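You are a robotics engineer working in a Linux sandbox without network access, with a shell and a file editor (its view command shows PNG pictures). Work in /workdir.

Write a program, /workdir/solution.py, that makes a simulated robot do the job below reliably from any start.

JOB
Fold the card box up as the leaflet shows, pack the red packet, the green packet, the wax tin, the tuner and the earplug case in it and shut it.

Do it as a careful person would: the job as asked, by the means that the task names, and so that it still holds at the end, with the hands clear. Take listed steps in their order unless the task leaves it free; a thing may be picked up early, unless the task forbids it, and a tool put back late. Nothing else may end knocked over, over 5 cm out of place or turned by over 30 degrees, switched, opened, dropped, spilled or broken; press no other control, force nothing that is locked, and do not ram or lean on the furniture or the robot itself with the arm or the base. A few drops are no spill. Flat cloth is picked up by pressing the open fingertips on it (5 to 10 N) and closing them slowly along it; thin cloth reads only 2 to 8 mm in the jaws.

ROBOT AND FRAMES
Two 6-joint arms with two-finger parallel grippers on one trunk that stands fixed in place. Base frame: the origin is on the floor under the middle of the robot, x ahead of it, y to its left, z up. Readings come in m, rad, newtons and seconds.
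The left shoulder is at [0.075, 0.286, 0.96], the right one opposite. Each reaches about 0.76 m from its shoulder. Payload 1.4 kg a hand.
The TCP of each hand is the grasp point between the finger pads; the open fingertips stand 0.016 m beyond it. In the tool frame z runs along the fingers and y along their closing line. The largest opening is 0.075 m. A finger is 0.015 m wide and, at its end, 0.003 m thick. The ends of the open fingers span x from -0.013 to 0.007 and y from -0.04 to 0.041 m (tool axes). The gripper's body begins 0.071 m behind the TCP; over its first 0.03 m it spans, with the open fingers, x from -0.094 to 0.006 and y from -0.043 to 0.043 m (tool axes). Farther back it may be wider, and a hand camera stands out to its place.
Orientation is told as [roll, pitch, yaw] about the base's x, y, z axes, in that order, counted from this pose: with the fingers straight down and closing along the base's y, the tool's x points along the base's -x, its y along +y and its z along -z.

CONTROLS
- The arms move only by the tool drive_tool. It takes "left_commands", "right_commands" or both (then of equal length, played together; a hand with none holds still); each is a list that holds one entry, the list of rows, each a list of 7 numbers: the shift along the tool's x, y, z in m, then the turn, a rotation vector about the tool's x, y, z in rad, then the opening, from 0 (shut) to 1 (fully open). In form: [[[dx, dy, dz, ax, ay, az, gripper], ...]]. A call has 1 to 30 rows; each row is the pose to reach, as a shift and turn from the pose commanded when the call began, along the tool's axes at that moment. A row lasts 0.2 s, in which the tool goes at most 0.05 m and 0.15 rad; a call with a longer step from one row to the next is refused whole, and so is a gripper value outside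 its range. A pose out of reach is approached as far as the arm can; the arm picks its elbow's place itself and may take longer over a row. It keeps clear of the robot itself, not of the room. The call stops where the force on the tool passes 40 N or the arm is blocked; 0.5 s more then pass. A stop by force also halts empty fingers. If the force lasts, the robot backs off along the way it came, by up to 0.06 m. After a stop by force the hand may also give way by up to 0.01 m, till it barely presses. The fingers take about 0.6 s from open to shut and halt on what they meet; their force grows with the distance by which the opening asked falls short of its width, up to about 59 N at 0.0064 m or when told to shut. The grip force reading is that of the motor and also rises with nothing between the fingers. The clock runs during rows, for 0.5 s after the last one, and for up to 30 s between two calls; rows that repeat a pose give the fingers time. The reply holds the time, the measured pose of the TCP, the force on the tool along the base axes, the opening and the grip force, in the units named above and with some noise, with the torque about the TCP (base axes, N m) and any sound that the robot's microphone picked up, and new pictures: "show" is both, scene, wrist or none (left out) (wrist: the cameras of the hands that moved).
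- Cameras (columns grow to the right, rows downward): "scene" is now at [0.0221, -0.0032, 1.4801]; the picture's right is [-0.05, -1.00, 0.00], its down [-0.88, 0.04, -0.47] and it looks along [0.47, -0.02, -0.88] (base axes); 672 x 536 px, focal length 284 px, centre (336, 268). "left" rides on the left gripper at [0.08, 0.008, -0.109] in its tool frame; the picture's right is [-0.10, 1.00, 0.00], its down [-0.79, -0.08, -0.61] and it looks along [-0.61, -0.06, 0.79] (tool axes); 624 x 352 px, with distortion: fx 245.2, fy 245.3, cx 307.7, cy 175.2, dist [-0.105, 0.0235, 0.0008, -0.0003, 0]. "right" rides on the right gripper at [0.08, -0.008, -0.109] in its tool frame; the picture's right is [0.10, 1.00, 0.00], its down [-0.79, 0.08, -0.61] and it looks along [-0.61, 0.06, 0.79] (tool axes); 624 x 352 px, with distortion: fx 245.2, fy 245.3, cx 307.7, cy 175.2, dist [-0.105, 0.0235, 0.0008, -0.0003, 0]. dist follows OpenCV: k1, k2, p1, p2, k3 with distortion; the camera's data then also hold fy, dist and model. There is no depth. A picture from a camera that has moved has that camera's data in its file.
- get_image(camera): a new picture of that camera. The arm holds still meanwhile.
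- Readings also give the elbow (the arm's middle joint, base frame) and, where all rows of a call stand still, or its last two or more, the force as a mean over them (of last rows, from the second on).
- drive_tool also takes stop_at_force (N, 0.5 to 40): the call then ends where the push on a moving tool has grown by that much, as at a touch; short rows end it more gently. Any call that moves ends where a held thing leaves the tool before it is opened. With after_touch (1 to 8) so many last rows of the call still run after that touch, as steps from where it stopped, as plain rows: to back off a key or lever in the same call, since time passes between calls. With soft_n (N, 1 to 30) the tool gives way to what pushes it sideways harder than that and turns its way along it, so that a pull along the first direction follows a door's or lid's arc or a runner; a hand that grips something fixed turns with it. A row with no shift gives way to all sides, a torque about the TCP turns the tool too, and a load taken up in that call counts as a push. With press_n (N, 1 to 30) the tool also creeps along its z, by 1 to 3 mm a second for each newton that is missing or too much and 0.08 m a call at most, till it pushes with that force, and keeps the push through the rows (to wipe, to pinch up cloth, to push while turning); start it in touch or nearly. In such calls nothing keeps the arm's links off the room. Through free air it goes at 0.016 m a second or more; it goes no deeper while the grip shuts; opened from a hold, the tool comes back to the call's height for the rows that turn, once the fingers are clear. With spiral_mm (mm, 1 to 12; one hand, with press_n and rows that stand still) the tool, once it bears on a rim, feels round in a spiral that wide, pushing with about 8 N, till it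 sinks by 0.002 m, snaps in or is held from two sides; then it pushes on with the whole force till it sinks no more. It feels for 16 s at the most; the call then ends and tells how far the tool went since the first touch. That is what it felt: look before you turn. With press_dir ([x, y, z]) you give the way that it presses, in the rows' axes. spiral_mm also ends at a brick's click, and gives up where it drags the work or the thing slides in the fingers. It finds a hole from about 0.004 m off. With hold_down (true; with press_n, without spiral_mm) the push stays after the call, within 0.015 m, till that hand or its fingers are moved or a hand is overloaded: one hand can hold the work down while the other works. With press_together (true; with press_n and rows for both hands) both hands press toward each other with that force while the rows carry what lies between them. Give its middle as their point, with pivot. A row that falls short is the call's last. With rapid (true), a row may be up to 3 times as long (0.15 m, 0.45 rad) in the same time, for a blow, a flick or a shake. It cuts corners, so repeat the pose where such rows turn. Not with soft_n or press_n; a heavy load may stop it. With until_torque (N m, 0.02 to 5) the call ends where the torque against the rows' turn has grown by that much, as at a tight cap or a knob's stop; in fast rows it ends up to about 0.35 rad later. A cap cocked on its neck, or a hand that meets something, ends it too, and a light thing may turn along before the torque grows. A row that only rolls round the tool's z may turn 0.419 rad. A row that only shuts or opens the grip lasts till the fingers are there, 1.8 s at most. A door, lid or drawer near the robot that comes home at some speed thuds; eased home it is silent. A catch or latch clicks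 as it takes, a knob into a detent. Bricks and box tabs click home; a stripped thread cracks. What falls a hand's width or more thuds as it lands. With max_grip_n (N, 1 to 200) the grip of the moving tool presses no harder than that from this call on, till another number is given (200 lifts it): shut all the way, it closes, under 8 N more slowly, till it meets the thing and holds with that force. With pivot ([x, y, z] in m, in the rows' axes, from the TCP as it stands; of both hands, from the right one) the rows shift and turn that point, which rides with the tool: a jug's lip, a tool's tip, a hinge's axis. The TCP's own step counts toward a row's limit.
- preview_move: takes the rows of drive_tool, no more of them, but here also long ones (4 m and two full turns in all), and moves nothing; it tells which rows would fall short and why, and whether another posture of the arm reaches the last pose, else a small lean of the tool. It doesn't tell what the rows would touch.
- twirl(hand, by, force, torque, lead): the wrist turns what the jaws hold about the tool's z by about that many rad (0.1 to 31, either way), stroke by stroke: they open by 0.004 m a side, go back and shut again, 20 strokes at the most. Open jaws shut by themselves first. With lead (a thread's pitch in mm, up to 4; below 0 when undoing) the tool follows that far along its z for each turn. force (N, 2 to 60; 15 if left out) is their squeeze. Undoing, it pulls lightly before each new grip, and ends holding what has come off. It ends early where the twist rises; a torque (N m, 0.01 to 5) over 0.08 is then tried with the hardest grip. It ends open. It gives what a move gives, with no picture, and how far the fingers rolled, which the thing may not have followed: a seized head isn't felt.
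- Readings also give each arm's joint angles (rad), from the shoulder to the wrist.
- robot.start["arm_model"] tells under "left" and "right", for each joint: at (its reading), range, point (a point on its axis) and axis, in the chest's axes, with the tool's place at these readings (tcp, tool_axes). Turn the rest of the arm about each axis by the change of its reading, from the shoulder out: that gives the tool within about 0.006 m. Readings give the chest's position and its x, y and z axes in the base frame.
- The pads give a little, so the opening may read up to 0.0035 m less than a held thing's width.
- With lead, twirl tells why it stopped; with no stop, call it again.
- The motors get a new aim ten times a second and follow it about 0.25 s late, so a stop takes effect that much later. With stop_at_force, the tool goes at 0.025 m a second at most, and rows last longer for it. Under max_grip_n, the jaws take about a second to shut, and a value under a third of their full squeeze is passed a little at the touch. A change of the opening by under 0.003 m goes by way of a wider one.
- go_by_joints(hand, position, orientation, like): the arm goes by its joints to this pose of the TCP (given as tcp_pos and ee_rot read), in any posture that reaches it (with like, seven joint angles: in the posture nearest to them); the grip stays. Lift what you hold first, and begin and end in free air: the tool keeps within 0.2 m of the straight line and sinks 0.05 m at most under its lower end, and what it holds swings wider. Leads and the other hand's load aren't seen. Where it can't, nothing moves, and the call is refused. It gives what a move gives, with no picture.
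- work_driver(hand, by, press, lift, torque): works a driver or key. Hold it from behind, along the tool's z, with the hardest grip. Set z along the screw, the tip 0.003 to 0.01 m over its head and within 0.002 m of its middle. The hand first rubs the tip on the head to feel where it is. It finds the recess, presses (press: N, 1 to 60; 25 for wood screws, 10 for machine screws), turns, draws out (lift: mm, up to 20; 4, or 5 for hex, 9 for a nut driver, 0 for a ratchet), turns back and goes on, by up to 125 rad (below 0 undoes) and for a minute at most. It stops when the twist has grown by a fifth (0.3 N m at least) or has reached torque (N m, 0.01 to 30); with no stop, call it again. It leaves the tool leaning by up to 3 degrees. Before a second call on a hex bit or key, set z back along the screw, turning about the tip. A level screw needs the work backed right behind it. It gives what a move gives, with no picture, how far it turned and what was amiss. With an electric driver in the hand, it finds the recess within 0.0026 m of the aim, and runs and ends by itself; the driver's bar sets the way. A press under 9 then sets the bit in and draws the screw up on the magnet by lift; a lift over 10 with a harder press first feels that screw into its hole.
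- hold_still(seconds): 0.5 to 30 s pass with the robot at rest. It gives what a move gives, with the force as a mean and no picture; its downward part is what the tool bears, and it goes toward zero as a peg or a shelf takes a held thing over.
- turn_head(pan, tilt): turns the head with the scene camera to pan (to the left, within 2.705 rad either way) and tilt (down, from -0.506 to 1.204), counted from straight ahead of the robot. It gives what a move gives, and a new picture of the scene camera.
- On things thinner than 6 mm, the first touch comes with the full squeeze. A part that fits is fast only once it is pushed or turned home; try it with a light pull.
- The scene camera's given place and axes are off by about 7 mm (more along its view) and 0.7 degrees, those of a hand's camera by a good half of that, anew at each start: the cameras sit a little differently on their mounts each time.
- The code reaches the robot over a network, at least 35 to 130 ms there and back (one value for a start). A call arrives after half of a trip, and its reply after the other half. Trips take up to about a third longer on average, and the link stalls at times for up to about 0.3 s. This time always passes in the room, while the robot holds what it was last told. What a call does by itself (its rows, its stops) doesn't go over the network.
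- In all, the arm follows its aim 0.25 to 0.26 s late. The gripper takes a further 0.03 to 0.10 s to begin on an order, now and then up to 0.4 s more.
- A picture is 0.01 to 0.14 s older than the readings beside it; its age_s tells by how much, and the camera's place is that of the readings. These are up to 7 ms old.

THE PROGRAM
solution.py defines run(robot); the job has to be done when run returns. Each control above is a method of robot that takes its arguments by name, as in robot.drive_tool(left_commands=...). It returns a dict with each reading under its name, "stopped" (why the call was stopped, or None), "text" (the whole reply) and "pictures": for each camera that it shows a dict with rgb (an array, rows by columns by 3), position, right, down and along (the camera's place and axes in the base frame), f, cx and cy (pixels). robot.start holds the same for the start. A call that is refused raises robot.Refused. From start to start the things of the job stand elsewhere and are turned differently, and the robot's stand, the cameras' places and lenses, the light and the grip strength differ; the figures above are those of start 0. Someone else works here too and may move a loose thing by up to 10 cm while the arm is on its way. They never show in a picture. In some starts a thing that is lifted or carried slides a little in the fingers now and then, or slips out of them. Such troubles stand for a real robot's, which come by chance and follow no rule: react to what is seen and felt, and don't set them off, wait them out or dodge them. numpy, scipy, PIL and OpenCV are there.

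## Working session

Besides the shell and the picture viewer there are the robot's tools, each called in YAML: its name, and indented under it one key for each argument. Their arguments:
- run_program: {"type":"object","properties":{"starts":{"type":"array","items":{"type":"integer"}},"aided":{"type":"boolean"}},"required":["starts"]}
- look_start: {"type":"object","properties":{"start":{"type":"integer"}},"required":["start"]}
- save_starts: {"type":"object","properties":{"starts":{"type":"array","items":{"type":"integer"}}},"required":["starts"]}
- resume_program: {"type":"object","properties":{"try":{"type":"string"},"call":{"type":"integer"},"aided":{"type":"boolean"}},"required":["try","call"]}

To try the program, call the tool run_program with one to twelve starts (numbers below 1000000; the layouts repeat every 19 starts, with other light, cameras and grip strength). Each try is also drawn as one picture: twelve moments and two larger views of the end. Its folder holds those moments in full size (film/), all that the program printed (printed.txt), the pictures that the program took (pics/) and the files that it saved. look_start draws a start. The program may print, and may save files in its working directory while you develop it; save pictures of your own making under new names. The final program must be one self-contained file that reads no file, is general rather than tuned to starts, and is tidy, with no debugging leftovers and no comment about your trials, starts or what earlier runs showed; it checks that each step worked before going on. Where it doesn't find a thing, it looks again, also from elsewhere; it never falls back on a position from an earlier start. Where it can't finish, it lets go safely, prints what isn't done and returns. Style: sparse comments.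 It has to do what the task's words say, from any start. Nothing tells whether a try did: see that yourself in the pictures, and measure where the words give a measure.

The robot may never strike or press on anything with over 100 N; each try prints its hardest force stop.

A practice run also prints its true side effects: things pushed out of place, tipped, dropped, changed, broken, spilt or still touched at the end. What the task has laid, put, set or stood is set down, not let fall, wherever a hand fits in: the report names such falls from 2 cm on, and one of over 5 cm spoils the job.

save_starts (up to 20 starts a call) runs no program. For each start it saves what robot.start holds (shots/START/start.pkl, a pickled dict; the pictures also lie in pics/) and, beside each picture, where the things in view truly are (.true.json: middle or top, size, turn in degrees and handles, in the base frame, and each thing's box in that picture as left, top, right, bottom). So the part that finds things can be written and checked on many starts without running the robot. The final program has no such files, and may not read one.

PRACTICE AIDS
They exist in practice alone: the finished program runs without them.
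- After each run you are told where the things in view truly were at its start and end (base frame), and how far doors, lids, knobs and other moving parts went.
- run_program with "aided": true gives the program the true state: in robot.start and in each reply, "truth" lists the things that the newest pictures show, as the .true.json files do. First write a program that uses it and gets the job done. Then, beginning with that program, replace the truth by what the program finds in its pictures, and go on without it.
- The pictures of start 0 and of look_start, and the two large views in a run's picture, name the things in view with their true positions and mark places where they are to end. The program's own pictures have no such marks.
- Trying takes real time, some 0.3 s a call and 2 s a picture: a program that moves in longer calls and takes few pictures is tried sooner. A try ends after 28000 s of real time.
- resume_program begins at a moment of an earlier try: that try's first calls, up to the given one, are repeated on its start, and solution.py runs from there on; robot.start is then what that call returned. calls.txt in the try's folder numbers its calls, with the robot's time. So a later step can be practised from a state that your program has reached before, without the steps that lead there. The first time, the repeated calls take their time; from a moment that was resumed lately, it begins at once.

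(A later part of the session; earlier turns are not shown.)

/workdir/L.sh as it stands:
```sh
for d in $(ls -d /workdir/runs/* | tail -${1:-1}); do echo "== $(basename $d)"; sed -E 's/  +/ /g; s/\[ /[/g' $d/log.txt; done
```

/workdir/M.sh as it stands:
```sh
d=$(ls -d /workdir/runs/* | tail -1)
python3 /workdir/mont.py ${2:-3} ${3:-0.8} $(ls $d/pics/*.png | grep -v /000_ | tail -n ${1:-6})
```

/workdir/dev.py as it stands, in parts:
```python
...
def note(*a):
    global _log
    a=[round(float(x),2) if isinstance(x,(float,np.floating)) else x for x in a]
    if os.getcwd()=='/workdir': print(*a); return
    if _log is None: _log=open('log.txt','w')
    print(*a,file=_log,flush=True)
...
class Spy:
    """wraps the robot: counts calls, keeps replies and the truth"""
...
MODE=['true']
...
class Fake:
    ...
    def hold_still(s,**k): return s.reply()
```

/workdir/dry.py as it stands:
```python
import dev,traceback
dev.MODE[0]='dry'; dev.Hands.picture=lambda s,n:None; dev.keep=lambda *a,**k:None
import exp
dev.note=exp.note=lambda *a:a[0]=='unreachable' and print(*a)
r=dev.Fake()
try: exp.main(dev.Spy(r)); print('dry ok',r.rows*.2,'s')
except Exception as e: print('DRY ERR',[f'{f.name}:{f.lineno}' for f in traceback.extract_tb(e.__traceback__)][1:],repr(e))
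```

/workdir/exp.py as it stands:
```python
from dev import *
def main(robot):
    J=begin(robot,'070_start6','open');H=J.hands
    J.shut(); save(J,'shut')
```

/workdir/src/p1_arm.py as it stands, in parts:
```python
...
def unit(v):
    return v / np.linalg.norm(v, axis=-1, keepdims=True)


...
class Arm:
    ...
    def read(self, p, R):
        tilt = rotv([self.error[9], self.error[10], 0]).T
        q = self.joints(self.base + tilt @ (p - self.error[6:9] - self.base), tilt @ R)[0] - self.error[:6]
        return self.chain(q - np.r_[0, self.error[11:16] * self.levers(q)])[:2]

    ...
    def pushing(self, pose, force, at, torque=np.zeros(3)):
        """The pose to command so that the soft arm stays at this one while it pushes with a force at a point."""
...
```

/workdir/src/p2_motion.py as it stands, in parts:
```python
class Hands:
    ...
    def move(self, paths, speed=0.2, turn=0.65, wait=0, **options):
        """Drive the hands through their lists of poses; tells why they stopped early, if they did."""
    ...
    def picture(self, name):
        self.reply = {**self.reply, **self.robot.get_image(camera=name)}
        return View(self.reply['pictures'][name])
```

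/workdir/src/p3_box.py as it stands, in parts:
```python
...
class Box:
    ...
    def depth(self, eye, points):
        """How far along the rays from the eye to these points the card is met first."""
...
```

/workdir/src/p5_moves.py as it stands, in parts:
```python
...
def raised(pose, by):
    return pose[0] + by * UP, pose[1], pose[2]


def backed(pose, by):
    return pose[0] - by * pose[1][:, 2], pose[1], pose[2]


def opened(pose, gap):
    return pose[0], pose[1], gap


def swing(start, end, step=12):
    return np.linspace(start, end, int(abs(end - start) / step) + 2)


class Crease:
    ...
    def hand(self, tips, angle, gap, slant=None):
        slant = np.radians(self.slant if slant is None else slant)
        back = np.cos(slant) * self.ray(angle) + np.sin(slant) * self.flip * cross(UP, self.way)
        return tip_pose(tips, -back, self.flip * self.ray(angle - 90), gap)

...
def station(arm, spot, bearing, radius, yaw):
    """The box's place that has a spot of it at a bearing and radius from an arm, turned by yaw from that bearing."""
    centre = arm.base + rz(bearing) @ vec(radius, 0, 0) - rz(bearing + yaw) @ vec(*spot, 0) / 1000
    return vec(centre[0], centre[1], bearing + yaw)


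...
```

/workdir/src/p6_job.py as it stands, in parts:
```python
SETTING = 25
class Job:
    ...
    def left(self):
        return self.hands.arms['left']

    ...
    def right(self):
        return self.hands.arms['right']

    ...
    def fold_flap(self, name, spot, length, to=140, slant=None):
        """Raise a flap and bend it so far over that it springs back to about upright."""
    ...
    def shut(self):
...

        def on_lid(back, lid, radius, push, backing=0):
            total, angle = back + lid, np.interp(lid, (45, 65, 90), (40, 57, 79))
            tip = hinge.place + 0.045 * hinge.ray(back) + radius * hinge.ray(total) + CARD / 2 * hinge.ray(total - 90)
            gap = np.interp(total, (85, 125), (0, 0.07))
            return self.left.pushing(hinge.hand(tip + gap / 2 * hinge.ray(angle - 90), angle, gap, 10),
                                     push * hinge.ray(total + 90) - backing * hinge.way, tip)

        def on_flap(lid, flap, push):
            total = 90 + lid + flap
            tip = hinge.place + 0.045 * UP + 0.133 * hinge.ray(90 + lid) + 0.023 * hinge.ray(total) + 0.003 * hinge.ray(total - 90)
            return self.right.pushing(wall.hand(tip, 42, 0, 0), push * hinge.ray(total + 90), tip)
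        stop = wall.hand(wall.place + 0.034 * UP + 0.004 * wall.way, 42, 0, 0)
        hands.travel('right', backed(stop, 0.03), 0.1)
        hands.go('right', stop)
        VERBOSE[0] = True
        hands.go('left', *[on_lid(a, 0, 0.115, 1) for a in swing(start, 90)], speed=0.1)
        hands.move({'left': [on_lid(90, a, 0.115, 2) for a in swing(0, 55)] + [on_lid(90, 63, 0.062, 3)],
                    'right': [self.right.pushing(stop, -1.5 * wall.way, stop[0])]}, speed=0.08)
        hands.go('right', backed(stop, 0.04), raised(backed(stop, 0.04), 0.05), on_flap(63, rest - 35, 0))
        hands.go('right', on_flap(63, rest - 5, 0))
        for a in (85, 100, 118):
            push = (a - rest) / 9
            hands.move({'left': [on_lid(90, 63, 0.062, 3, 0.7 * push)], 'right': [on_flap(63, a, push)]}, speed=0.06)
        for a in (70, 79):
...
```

```bash
cd /workdir && sh L.sh
```

```text
== 074_start6
3 l(-8.7,73.8,155.1) e(2,2,-5) F(2,3,-0) g9.5/0 x=333 y=118 yaw=-3 rs=90 back=83 rbe=92 front=89 rfe=90 top=82 ls=89 inner=97 lid=4 lbe=101 lfe=90 lw=90 flap=68 rw=88 z=6 tilt=6
4 l(-8.3,24.2,78.2) e(13,-20,25) F(-5,-2,14) g69.2/0 r(-10.4,-75.6,36.3) e(1,-4,-3) F(-0,-2,1) g0.2/0 x=339 y=116 yaw=-6 back=88 lid=80 lbe=99 z=-0 tilt=0
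5 r(-13.8,-70.4,108.1) e(-1,-0,1) F(-2,-2,2) g0.2/0 rbe=91 lid=86 lbe=91
6 r(-14.2,-68.5,96.7) e(-2,-1,1) F(-2,-2,1) g0.2/0 
7 l(-9.1,23.1,76.4) e(13,-18,22) F(-1,-0,12) g69.3/0 r(-15.7,-61.6,89.2) e(-2,-2,1) F(-0,-2,0) g0.2/0 
8 l(-9.4,22.1,76.4) e(14,-16,20) F(-1,2,12) g69.7/0 r(-14.0,-51.0,89.5) e(-1,-2,-1) F(-0,-2,2) g0.2/0 
9 l(-9.4,19.8,76.5) e(14,-15,19) F(-0,0,10) g69.7/0 r(-11.3,-35.4,99.7) e(0,-3,-2) F(0,-0,-2) g0.2/0 back=90 lid=84
10 l(-9.3,16.7,73.0) e(18,-18,24) F(1,4,14) g69.8/0 r(-8.9,-33.9,91.4) e(2,0,2) F(-0,-0,1) g0.2/0 
11 l(-9.4,13.9,67.8) e(18,-20,24) F(-1,1,18) g69.8/0 r(-9.9,-33.1,75.7) e(0,1,2) F(-1,-1,0) g0.2/0 lbe=92
12 l(-8.8,15.8,66.8) e(18,-30,26) F(-2,-1,18) g69.7/0 r(-9.5,-108.9,92.4) e(2,2,-2) F(1,2,-2) g0.2/0 lid=86
13 l(-9.0,15.5,59.8) e(28,-40,32) F(-3,-3,24) g69.3/0 back=88 lid=88
15 l(-21.4,34.3,113.2) e(-2,-3,-6) F(1,-1,-1) g74.7/0 x=329 y=138 back=79 rbe=89 lid=61 lbe=89
[('back', 78.6), ('lid', 61.2), ('flap', 68.5)]
[('back', 78.4), ('lid', 61.0), ('flap', 68.5)]
[('back', 78.3), ('lid', 61.0), ('flap', 68.5)]
[('back', 78.2), ('lid', 60.9), ('flap', 68.5)]
KEEP shut 19
```

View /workdir/runs/074_start6/film.png

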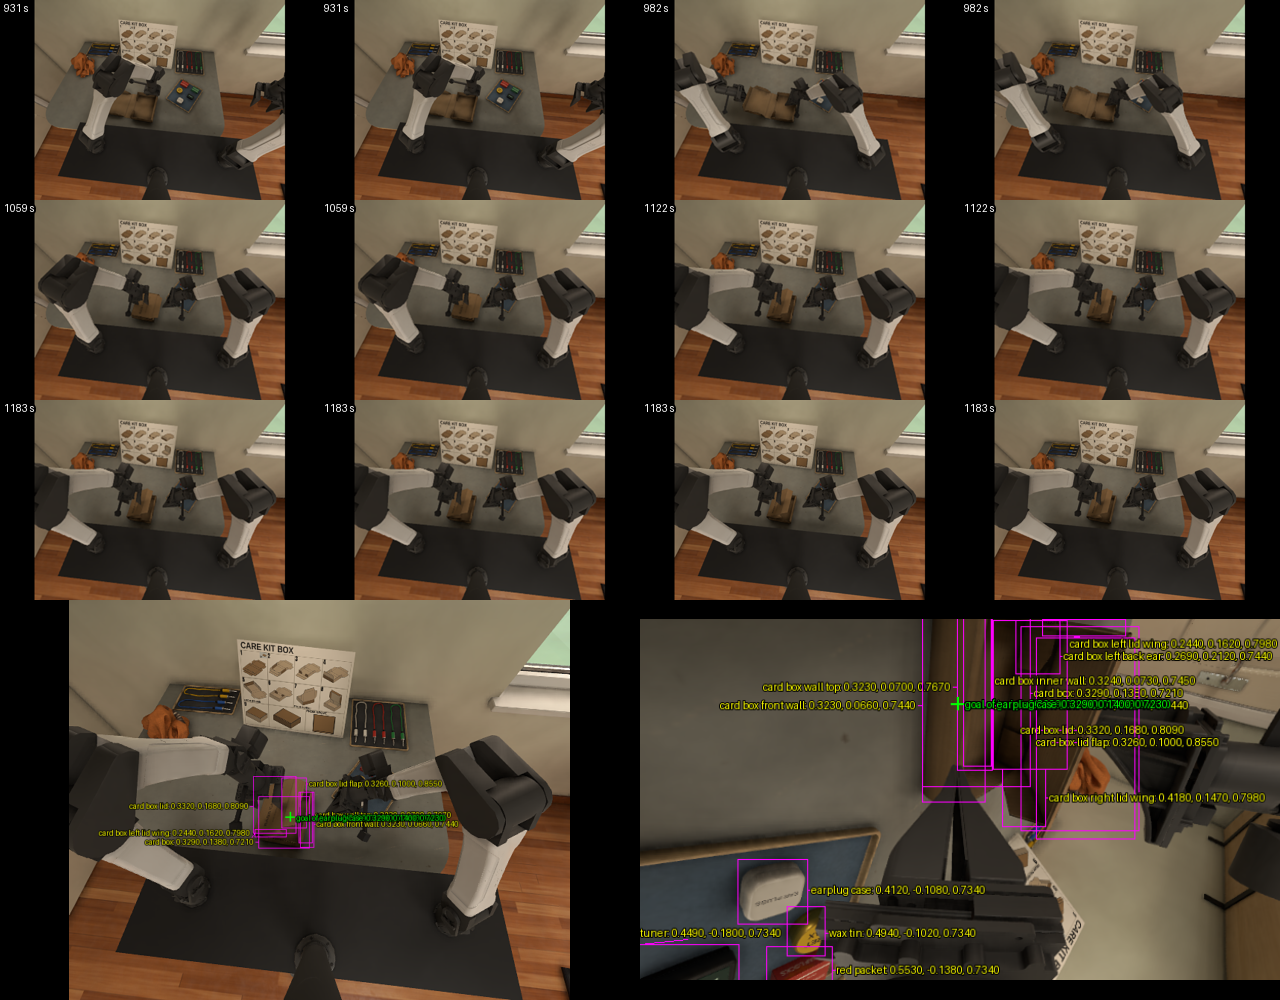

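```bash
cd /workdir && ls runs/074_start6 runs/074_start6/film; cat mont.py
```

```text
runs/074_start6:
calls.txt
film
film.png
hist.pkl
log.txt
printed.txt
shut.pkl
solution.py
states.pkl

runs/074_start6/film:
00_931s.png
01_931s.png
02_982s.png
03_982s.png
04_1059s.png
05_1059s.png
06_1122s.png
07_1122s.png
08_1183s.png
09_1183s.png
10_1183s.png
11_1183s.png
import sys,glob
from PIL import Image, ImageDraw
def mont(files,out,cols=2,scale=1.0,rot=True,crop=None):
    ims=[]
    for f in files:
        im=Image.open(f).convert('RGB')
        if crop and 'scene' in f or crop and 'film' in f: im=im.crop(crop)
        if rot and ('left' in f or 'right' in f): im=im.rotate(180)
        im=im.resize((int(im.width*scale),int(im.height*scale)),Image.LANCZOS)
        ImageDraw.Draw(im).text((3,3),f.split('/')[-1],fill=(255,255,0))
        ims.append(im)
    W=max(i.width for i in ims);H=max(i.height for i in ims)
    m=Image.new('RGB',(W*cols,H*((len(ims)+cols-1)//cols)))
    for i,im in enumerate(ims): m.paste(im,((i%cols)*W,(i//cols)*H))
    m.save(out)
if __name__=='__main__':
    mont(sys.argv[3:],'/workdir/view/m.png',int(sys.argv[1]),float(sys.argv[2]))
```

```bash
cd /workdir; sed -E 's/  +/ /g' runs/073_start6/log.txt; ls old; ls view | head -40
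```

```text
 > x=346 y=140 yaw=-4 rs=92 rbe=92 front=89 rfe=90 top=82 ls=89 inner=97 lbe=101 lfe=90 lw=90 flap=88 rw=88
up x=344 y=137 yaw=-2 rs=90 back=46 lid=13
 > x=346 back=19 lid=-0
up back=91 lid=12
 > x=343 y=127 back=55 lid=0
KEEP open 13
16 r(11.1,-68.6,42.2) e(0,0,0) F(0,1,0) g12.4/2 y=129 top=89 inner=90 stopped in row 4 (right hand): the held thing left the tool; the commanded pose is now the
18 l(-8.6,71.5,161.4) e(2,3,-2) F(2,3,-1) g0.1/39 lid=5 z=2 tilt=2
19 l(-8.3,30.3,157.8) e(2,2,1) F(-3,2,2) g0.1/39 lid=17 z=4 tilt=4
20 l(-8.9,-3.1,138.3) e(2,1,3) F(-1,3,3) g0.1/39 back=91 lid=37
21 l(-9.2,-23.3,115.0) e(3,1,3) F(4,2,2) g0.1/39 lid=54
22 l(-9.3,-30.6,95.1) e(3,3,6) F(-3,6,5) g0.1/39 lid=65 z=2 tilt=2
23 l(-8.9,-32.5,77.4) e(6,-1,12) F(0,2,5) g0.1/40 y=119 top=93 inner=86 lid=74 z=-0 tilt=0
24 r(2.1,-64.8,71.0) e(-1,-4,-14) F(1,2,-4) g14.8/7 x=355 y=95 yaw=-9 back=87 lid=89 z=24 tilt=13
25 r(26.0,-575.6,189.2) e(1,3,-5) F(-0,-0,-2) g74.7/0 x=349 y=92 yaw=-6 back=86 lid=78 lbe=89 z=-0 tilt=0
26 l(-13.9,-14.8,71.5) e(15,-13,34) F(-4,6,22) g0.1/39 
28 l(-13.4,10.6,106.2) e(2,-0,-0) F(2,-0,-1) g0.1/39 x=346 y=89 back=80 lid=62
29 l(-13.4,10.8,106.2) e(2,0,-0) F(0,-0,-0) g0.1/39 
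KEEP shut 29
exp_curl.py
exp_front.py
exp_roll.py
exp_twist.py
t1.py
t10.py
t4.py
t5.py
t6.py
t9.py
blank.png
m.png
m1.png
m2.png
```

```bash
cd /workdir && python3 - <<'E'
s=open('src/p6_job.py').read()
i=s.index("        def on_lid(back, lid, radius, push, backing=0):"); j=s.index("        def on_flap(")
s=s[:i]+'''        def spot(back, lid, radius):
            return hinge.place + 0.045 * hinge.ray(back) + radius * hinge.ray(back + lid) + CARD / 2 * hinge.ray(back + lid - 90)

        def tipping(back, lid, radius, gap, push):
            tip = spot(back, lid, radius)
            return self.left.pushing(hinge.hand(tip + gap / 2 * hinge.ray(-50), 40, gap, 10), push * hinge.ray(back + lid + 100), tip)

        def on_lid(lid, push, backing=0):
            tip, behind = spot(90, lid, 0.062), hinge.place + 0.004 * hinge.way + 0.0355 * UP
            span = behind - tip
            pose = hinge.hand(tip + span / 2, 90 + np.degrees(np.arcsin(unit(span)[2])), np.linalg.norm(span), 10)
            return self.left.pushing(pose, push * hinge.ray(lid + 180) - backing * hinge.way, tip)

'''+s[j:]
i=s.index("        hands.go('left', *[on_lid(a, 0, 0.115, 1)")
s=s[:i]+'''        hands.go('left', *[tipping(a, 0, 0.115, 0, 1) for a in swing(start, 90)], speed=0.1)
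        hands.move({'left': [tipping(90, 35 * t, 0.115 - 0.053 * t, 0.07 * t, 1 + 2 * t) for t in np.linspace(0, 1, 5)]
                    + [on_lid(a, 3) for a in swing(43, 63)],
                    'right': [self.right.pushing(stop, -1.5 * wall.way, stop[0])]}, speed=0.08)
        hands.go('right', backed(stop, 0.04), raised(backed(stop, 0.04), 0.05), on_flap(63, rest - 35, 0))
        hands.go('right', on_flap(63, rest - 5, 0))
        for a in (85, 100, 118):
            push = max(0, a - rest) / 9
            hands.move({'left': [on_lid(63, 3, 0.7 * push)], 'right': [on_flap(63, a, push)]}, speed=0.06)
        hands.picture('right')
        for a in (70, 79):
            hands.move({'left': [on_lid(a, 6, 0.7 * push)], 'right': [on_flap(a, 118, push)]}, speed=0.04)
        hands.picture('right')
        hands.move({'left': [on_lid(80, 5)], 'right': [on_flap(79, 100, 0), backed(on_flap(77, 90, 0), 0.06)]}, speed=0.08)
        hands.go('left', on_lid(90, 10), speed=0.05, wait=3)
        hands.picture('right')
        self.robot.hold_still(seconds=SETTING)
        hands.go('left', on_lid(90, 0), backed(opened(on_lid(90, 0), OPENING), 0.12), speed=0.06)
        for _ in range(2):
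            self.robot.hold_still(seconds=30)
            note([(k, self.robot.true[k]) for k in ('back', 'lid', 'flap')])
        hands.picture('right')
'''
open('src/p6_job.py','w').write(s)
E
python3 dry.py
```

```text
dry ok 20.0 s
```

resume_program:
  try: "070_start6"
  call: 333
  aided: true

```text
start 6: the program ran to its end; ended at 1124 s after 21 calls; force stops 0; side effects: none; picture: runs/075_start6/film.png
truly, at the start (base frame, m): card box middle [0.347, 0.179, 0.721], turned -74.0 degrees; red packet middle [0.553, -0.138, 0.734], turned -120.0 degrees; card box inside top [0.349, 0.179, 0.723], turned -74.0 degrees; green packet middle [0.509, -0.216, 0.734], turned -120.0 degrees; wax tin middle [0.494, -0.102, 0.734], turned -120.0 degrees; tuner middle [0.449, -0.18, 0.734], turned -120.0 degrees; earplug case middle [0.412, -0.108, 0.734], turned -120.0 degrees; card box right side middle [0.379, 0.069, 0.721], turned to 0.0 degrees (shut 90.0, open 0.0); card box back wall middle [0.438, 0.205, 0.721], turned to -0.0 degrees (shut 90.0, open 0.0); card box right back ear middle [0.469, 0.095, 0.721], turned to 0.0 degrees (shut 90.0, open 0.0); card box front wall middle [0.257, 0.152, 0.721], turned to -0.0 degrees (shut 90.0, open 0.0); card box right front ear middle [0.286, 0.042, 0.721], turned to -0.0 degrees (shut 90.0, open 0.0); card box wall top middle [0.232, 0.145, 0.721], turned to -0.0 degrees (shut 90.0, open 0.0); card box left side middle [0.316, 0.288, 0.721], turned to 0.0 degrees (shut 90.0, open 0.0); card box inner wall middle [0.207, 0.138, 0.721], turned to 0.0 degrees (shut 90.0, open 0.0); card box lid middle [0.523, 0.229, 0.721], turned to 0.0 degrees (shut 90.0, open 0.0)
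truly, at the end (base frame, m): card box middle [0.331, 0.115, 0.721], turned -3.0 degrees; red packet middle [0.553, -0.138, 0.734], turned -120.0 degrees; card box inside top [0.331, 0.116, 0.723], turned -3.0 degrees; wax tin middle [0.494, -0.102, 0.734], turned -120.0 degrees; tuner middle [0.449, -0.18, 0.734], turned -120.0 degrees; earplug case middle [0.412, -0.108, 0.734], turned -120.0 degrees; card box wall top middle [0.327, 0.046, 0.767], turned to 82.5 degrees (shut 90.0, open 0.0); card box front wall middle [0.327, 0.043, 0.744], turned to 89.4 degrees (shut 90.0, open 0.0); card box inner wall middle [0.328, 0.05, 0.745], turned to 96.5 degrees (shut 90.0, open 0.0); card box lid flap middle [0.328, 0.054, 0.746], turned to 86.3 degrees (shut 90.0, open 0.0); card box lid middle [0.331, 0.121, 0.765], turned to 93.4 degrees (shut 90.0, open 0.0); card box left back ear middle [0.269, 0.185, 0.744], turned to 92.0 degrees (shut 90.0, open 0.0); card box back wall middle [0.335, 0.187, 0.744], turned to 87.6 degrees (shut 90.0, open 0.0); card box left lid wing middle [0.244, 0.124, 0.748], turned to 88.9 degrees (shut 90.0, open 0.0); card box left side middle [0.24, 0.12, 0.744], turned to 89.7 degrees (shut 90.0, open 0.0); card box right side middle [0.423, 0.11, 0.744], turned to 89.6 degrees (shut 90.0, open 0.0)
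truly, parts that move: card box right side turns from 90 (shut) to 0 (open) degrees: 0 at the start, 0 to 89.6 on the way, 89.6 at the end; card box back wall turns from 90 (shut) to 0 (open) degrees: -0 at the start, -0 to 91 on the way, 87.6 at the end; card box right back ear turns from 90 (shut) to 0 (open) degrees: 0 at the start, 0 to 101.4 on the way, 92.6 at the end; card box front wall turns from 90 (shut) to 0 (open) degrees: -0 at the start, -0 to 89.4 on the way, 89.4 at the end; card box right front ear turns from 90 (shut) to 0 (open) degrees: -0 at the start, -0 to -0 on the way, -0 at the end; card box wall top turns from 90 (shut) to 0 (open) degrees: -0 at the start, -0 to 82.5 on the way, 82.5 at the end; card box left side turns from 90 (shut) to 0 (open) degrees: 0 at the start, 0 to 89.7 on the way, 89.7 at the end; card box inner wall turns from 90 (shut) to 0 (open) degrees: 0 at the start, 0 to 96.8 on the way, 96.5 at the end
```

```bash
cd /workdir && sh L.sh; sh M.sh 4 2 1
```

```text
== 075_start6
3 l(-7.8,69.4,157.1) e(2,2,-6) F(3,4,-1) g0.0/35 x=332 y=120 yaw=-3 rs=90 back=81 rbe=92 front=89 rfe=90 top=82 ls=89 inner=97 lid=4 lbe=101 lfe=90 lw=90 flap=68 rw=88 z=10 tilt=8
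4 l(-6.2,43.9,51.4) e(9,-3,-1) F(4,2,-1) g70.9/0 r(-10.3,-75.1,35.9) e(0,-4,-4) F(1,-2,-0) g0.2/0 x=335 y=117 back=91 rbe=101 lid=68 lbe=102 z=-0 tilt=0
5 r(-11.1,-72.2,106.5) e(-0,-2,-1) F(-2,-1,0) g0.2/0 
6 r(-9.9,-70.2,94.7) e(1,-3,-1) F(-3,-2,3) g0.2/0 rbe=100
7 l(-5.8,43.5,52.2) e(8,-2,-2) F(1,1,-1) g70.9/0 r(-10.1,-61.4,88.0) e(0,-4,-1) F(-2,-2,-0) g0.2/0 x=333 y=115 rbe=96
8 l(-5.8,44.2,51.6) e(9,2,-4) F(1,3,2) g70.9/0 r(-10.2,-58.5,85.5) e(-1,-11,-5) F(-2,-6,1) g0.2/0 back=88 rbe=93 lid=72 flap=76
9 l(-5.8,45.3,51.3) e(10,6,-6) F(-1,5,2) g70.9/0 r(-9.9,-53.1,83.4) e(-2,-22,-17) F(3,-8,0) g0.2/0 back=85 rbe=89 lid=76 lbe=89 flap=96
11 l(-7.0,43.7,46.7) e(12,6,-2) F(-1,7,4) g70.8/5 r(-10.3,-55.8,67.1) e(-4,-22,-22) F(0,-6,-1) g0.2/0 back=86 lid=84 z=4 tilt=3
12 l(-7.0,39.1,42.3) e(11,6,-2) F(-0,7,5) g70.1/12 r(-10.1,-60.8,50.8) e(-5,-23,-22) F(0,-6,2) g0.2/0 y=120 lid=89 lw=89 flap=93 z=-0 tilt=0
14 l(-6.4,43.1,41.7) e(10,-6,1) F(0,2,3) g68.1/0 r(-8.4,-107.6,92.8) e(1,2,-2) F(1,1,-2) g0.2/0 y=116 flap=89
15 l(-6.2,41.3,39.0) e(19,-17,10) F(-1,2,8) g67.4/1 x=331 back=90 rbe=93 lid=93 lbe=93 flap=87
18 l(-29.0,63.7,152.6) e(-0,-0,-7) F(-0,-1,-2) g74.4/0 back=88
[('back', 87.6), ('lid', 93.4), ('flap', 86.3)]
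[('back', 87.6), ('lid', 93.4), ('flap', 86.3)]
KEEP shut 21
```

View /workdir/view/m.png

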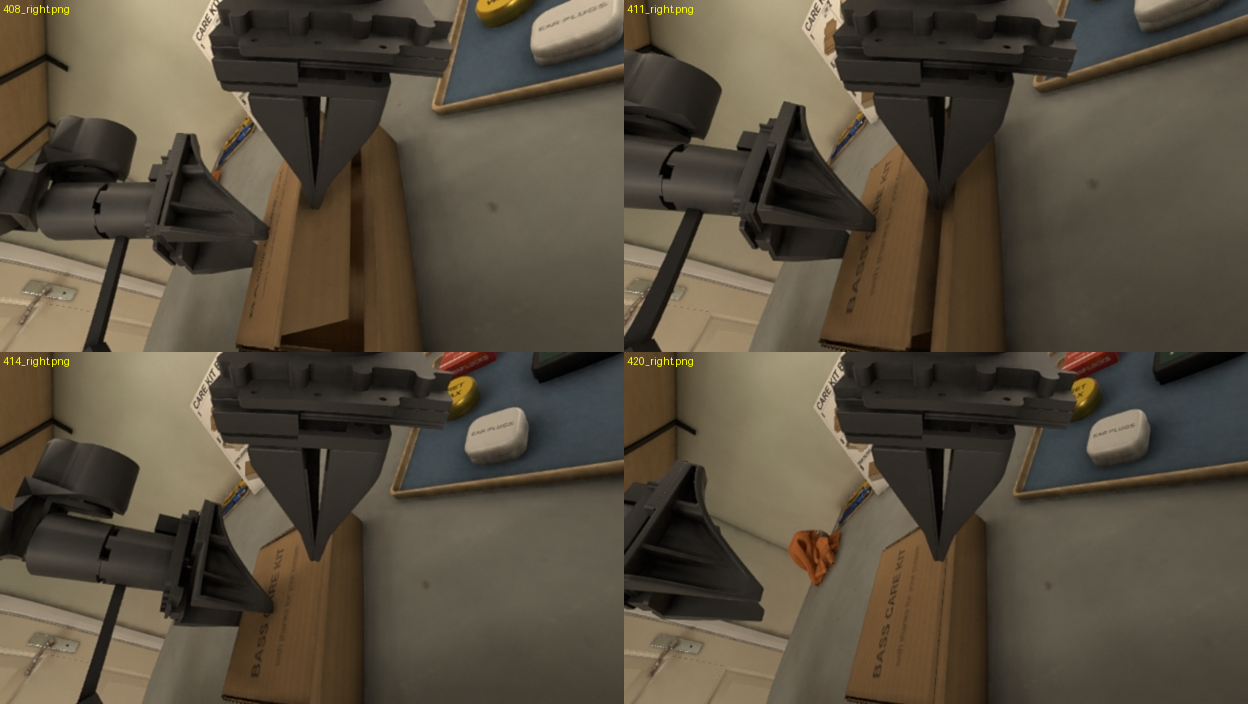

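```bash
cd /workdir; cp -r src old/src075
```

```text
(no output)
```

```bash
cd /workdir && df -h . | tail -1; nproc; free -g | head -2; grep -h "^took" runs/06*/log.txt runs/07*/log.txt runs/045*/log.txt | cut -c1-50; python3 - <<'E'
import dev,time
from dev import *
import dev
dev.MODE[0]='dry'; dev.note=lambda *a:None
import io,contextlib
def ok(r,rel):
    f=Fake(); s=Spy(f); J=Job(s); J.box=Box(*station(J.left,(-91.5,20),-8,r,-90+rel))
    o=io.StringIO()
    with contextlib.redirect_stdout(o):
        try: J.fold_flap('left side',(-91.5,20),.045)
        except Trouble as e: return '.'
    return 'r' if 'ROOM' in o.getvalue() else '#'
for r in (.24,.27,.3,.33,.36,.39,.42):
    print(r,''.join(ok(r,rel) for rel in range(-30,31,5)))
A=0;c=0
x,y=np.meshgrid(np.arange(-.14,.14,.002),np.arange(-.17,.29,.002)); P=np.c_[x.ravel(),y.ravel(),np.full(x.size,TABLE)]
m=np.isfinite(Box(0,0,0).depth(vec(0,0,50),P)); c=P[m].mean(0); print(c,np.linalg.norm(P[m]-c,axis=1).mean())
E
cat runs/075_start6/calls.txt | tail -3; ls shots/0 shots/0/pics
```

```text
/dev/vda        252G  2.1G   80G   3% /
2
               total        used        free      shared  buff/cache   available
Mem:               3           0           3           0           0           3
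took 0 11.95 1.9 x=357 front=2 top=15 inner=17
took 0 28.0 2.1 
took 0 3.73 0.2 y=94
took 0 4.16 0.0 y=91
took 0 4.48 0.1 y=89
took 0 4.59 0.0 x=410 y=86
took 0 4.59 1.8 y=84 flap=24
took 0 21.42 2.0 x=417 y=101 flap=34
took 0 24.0 1.9 y=212 rw=34
took 5 24.0 2.1 y=194 lw=36
took 0 23.5 2.0 y=109
took 28 23.5 2.2 x=388 y=117
took 5 18.12 2.2 y=176 ls=34
took 0 19.22 2.1 y=257 rs=35
took 0 13.67 2.4 y=400 top=4 inner=30
took 0 28.0 2.1 x=360 y=404
0.24 rrrrrrr##rrrr
0.27 rrrr######rrr
0.3 ###########rr
0.33 #############
0.36 ############r
0.39 ##########r..
0.42 .######rr....
[0.  0.1 0.7] 0.13234803358432976
352 1093.2 s hold_still
353 1123.8 s hold_still
354 1123.9 s get_image
shots/0:
pics
start.pkl

shots/0/pics:
000_left.json
000_left.png
000_left.true.json
000_right.json
000_right.png
000_right.true.json
000_scene.json
000_scene.png
000_scene.true.json
```

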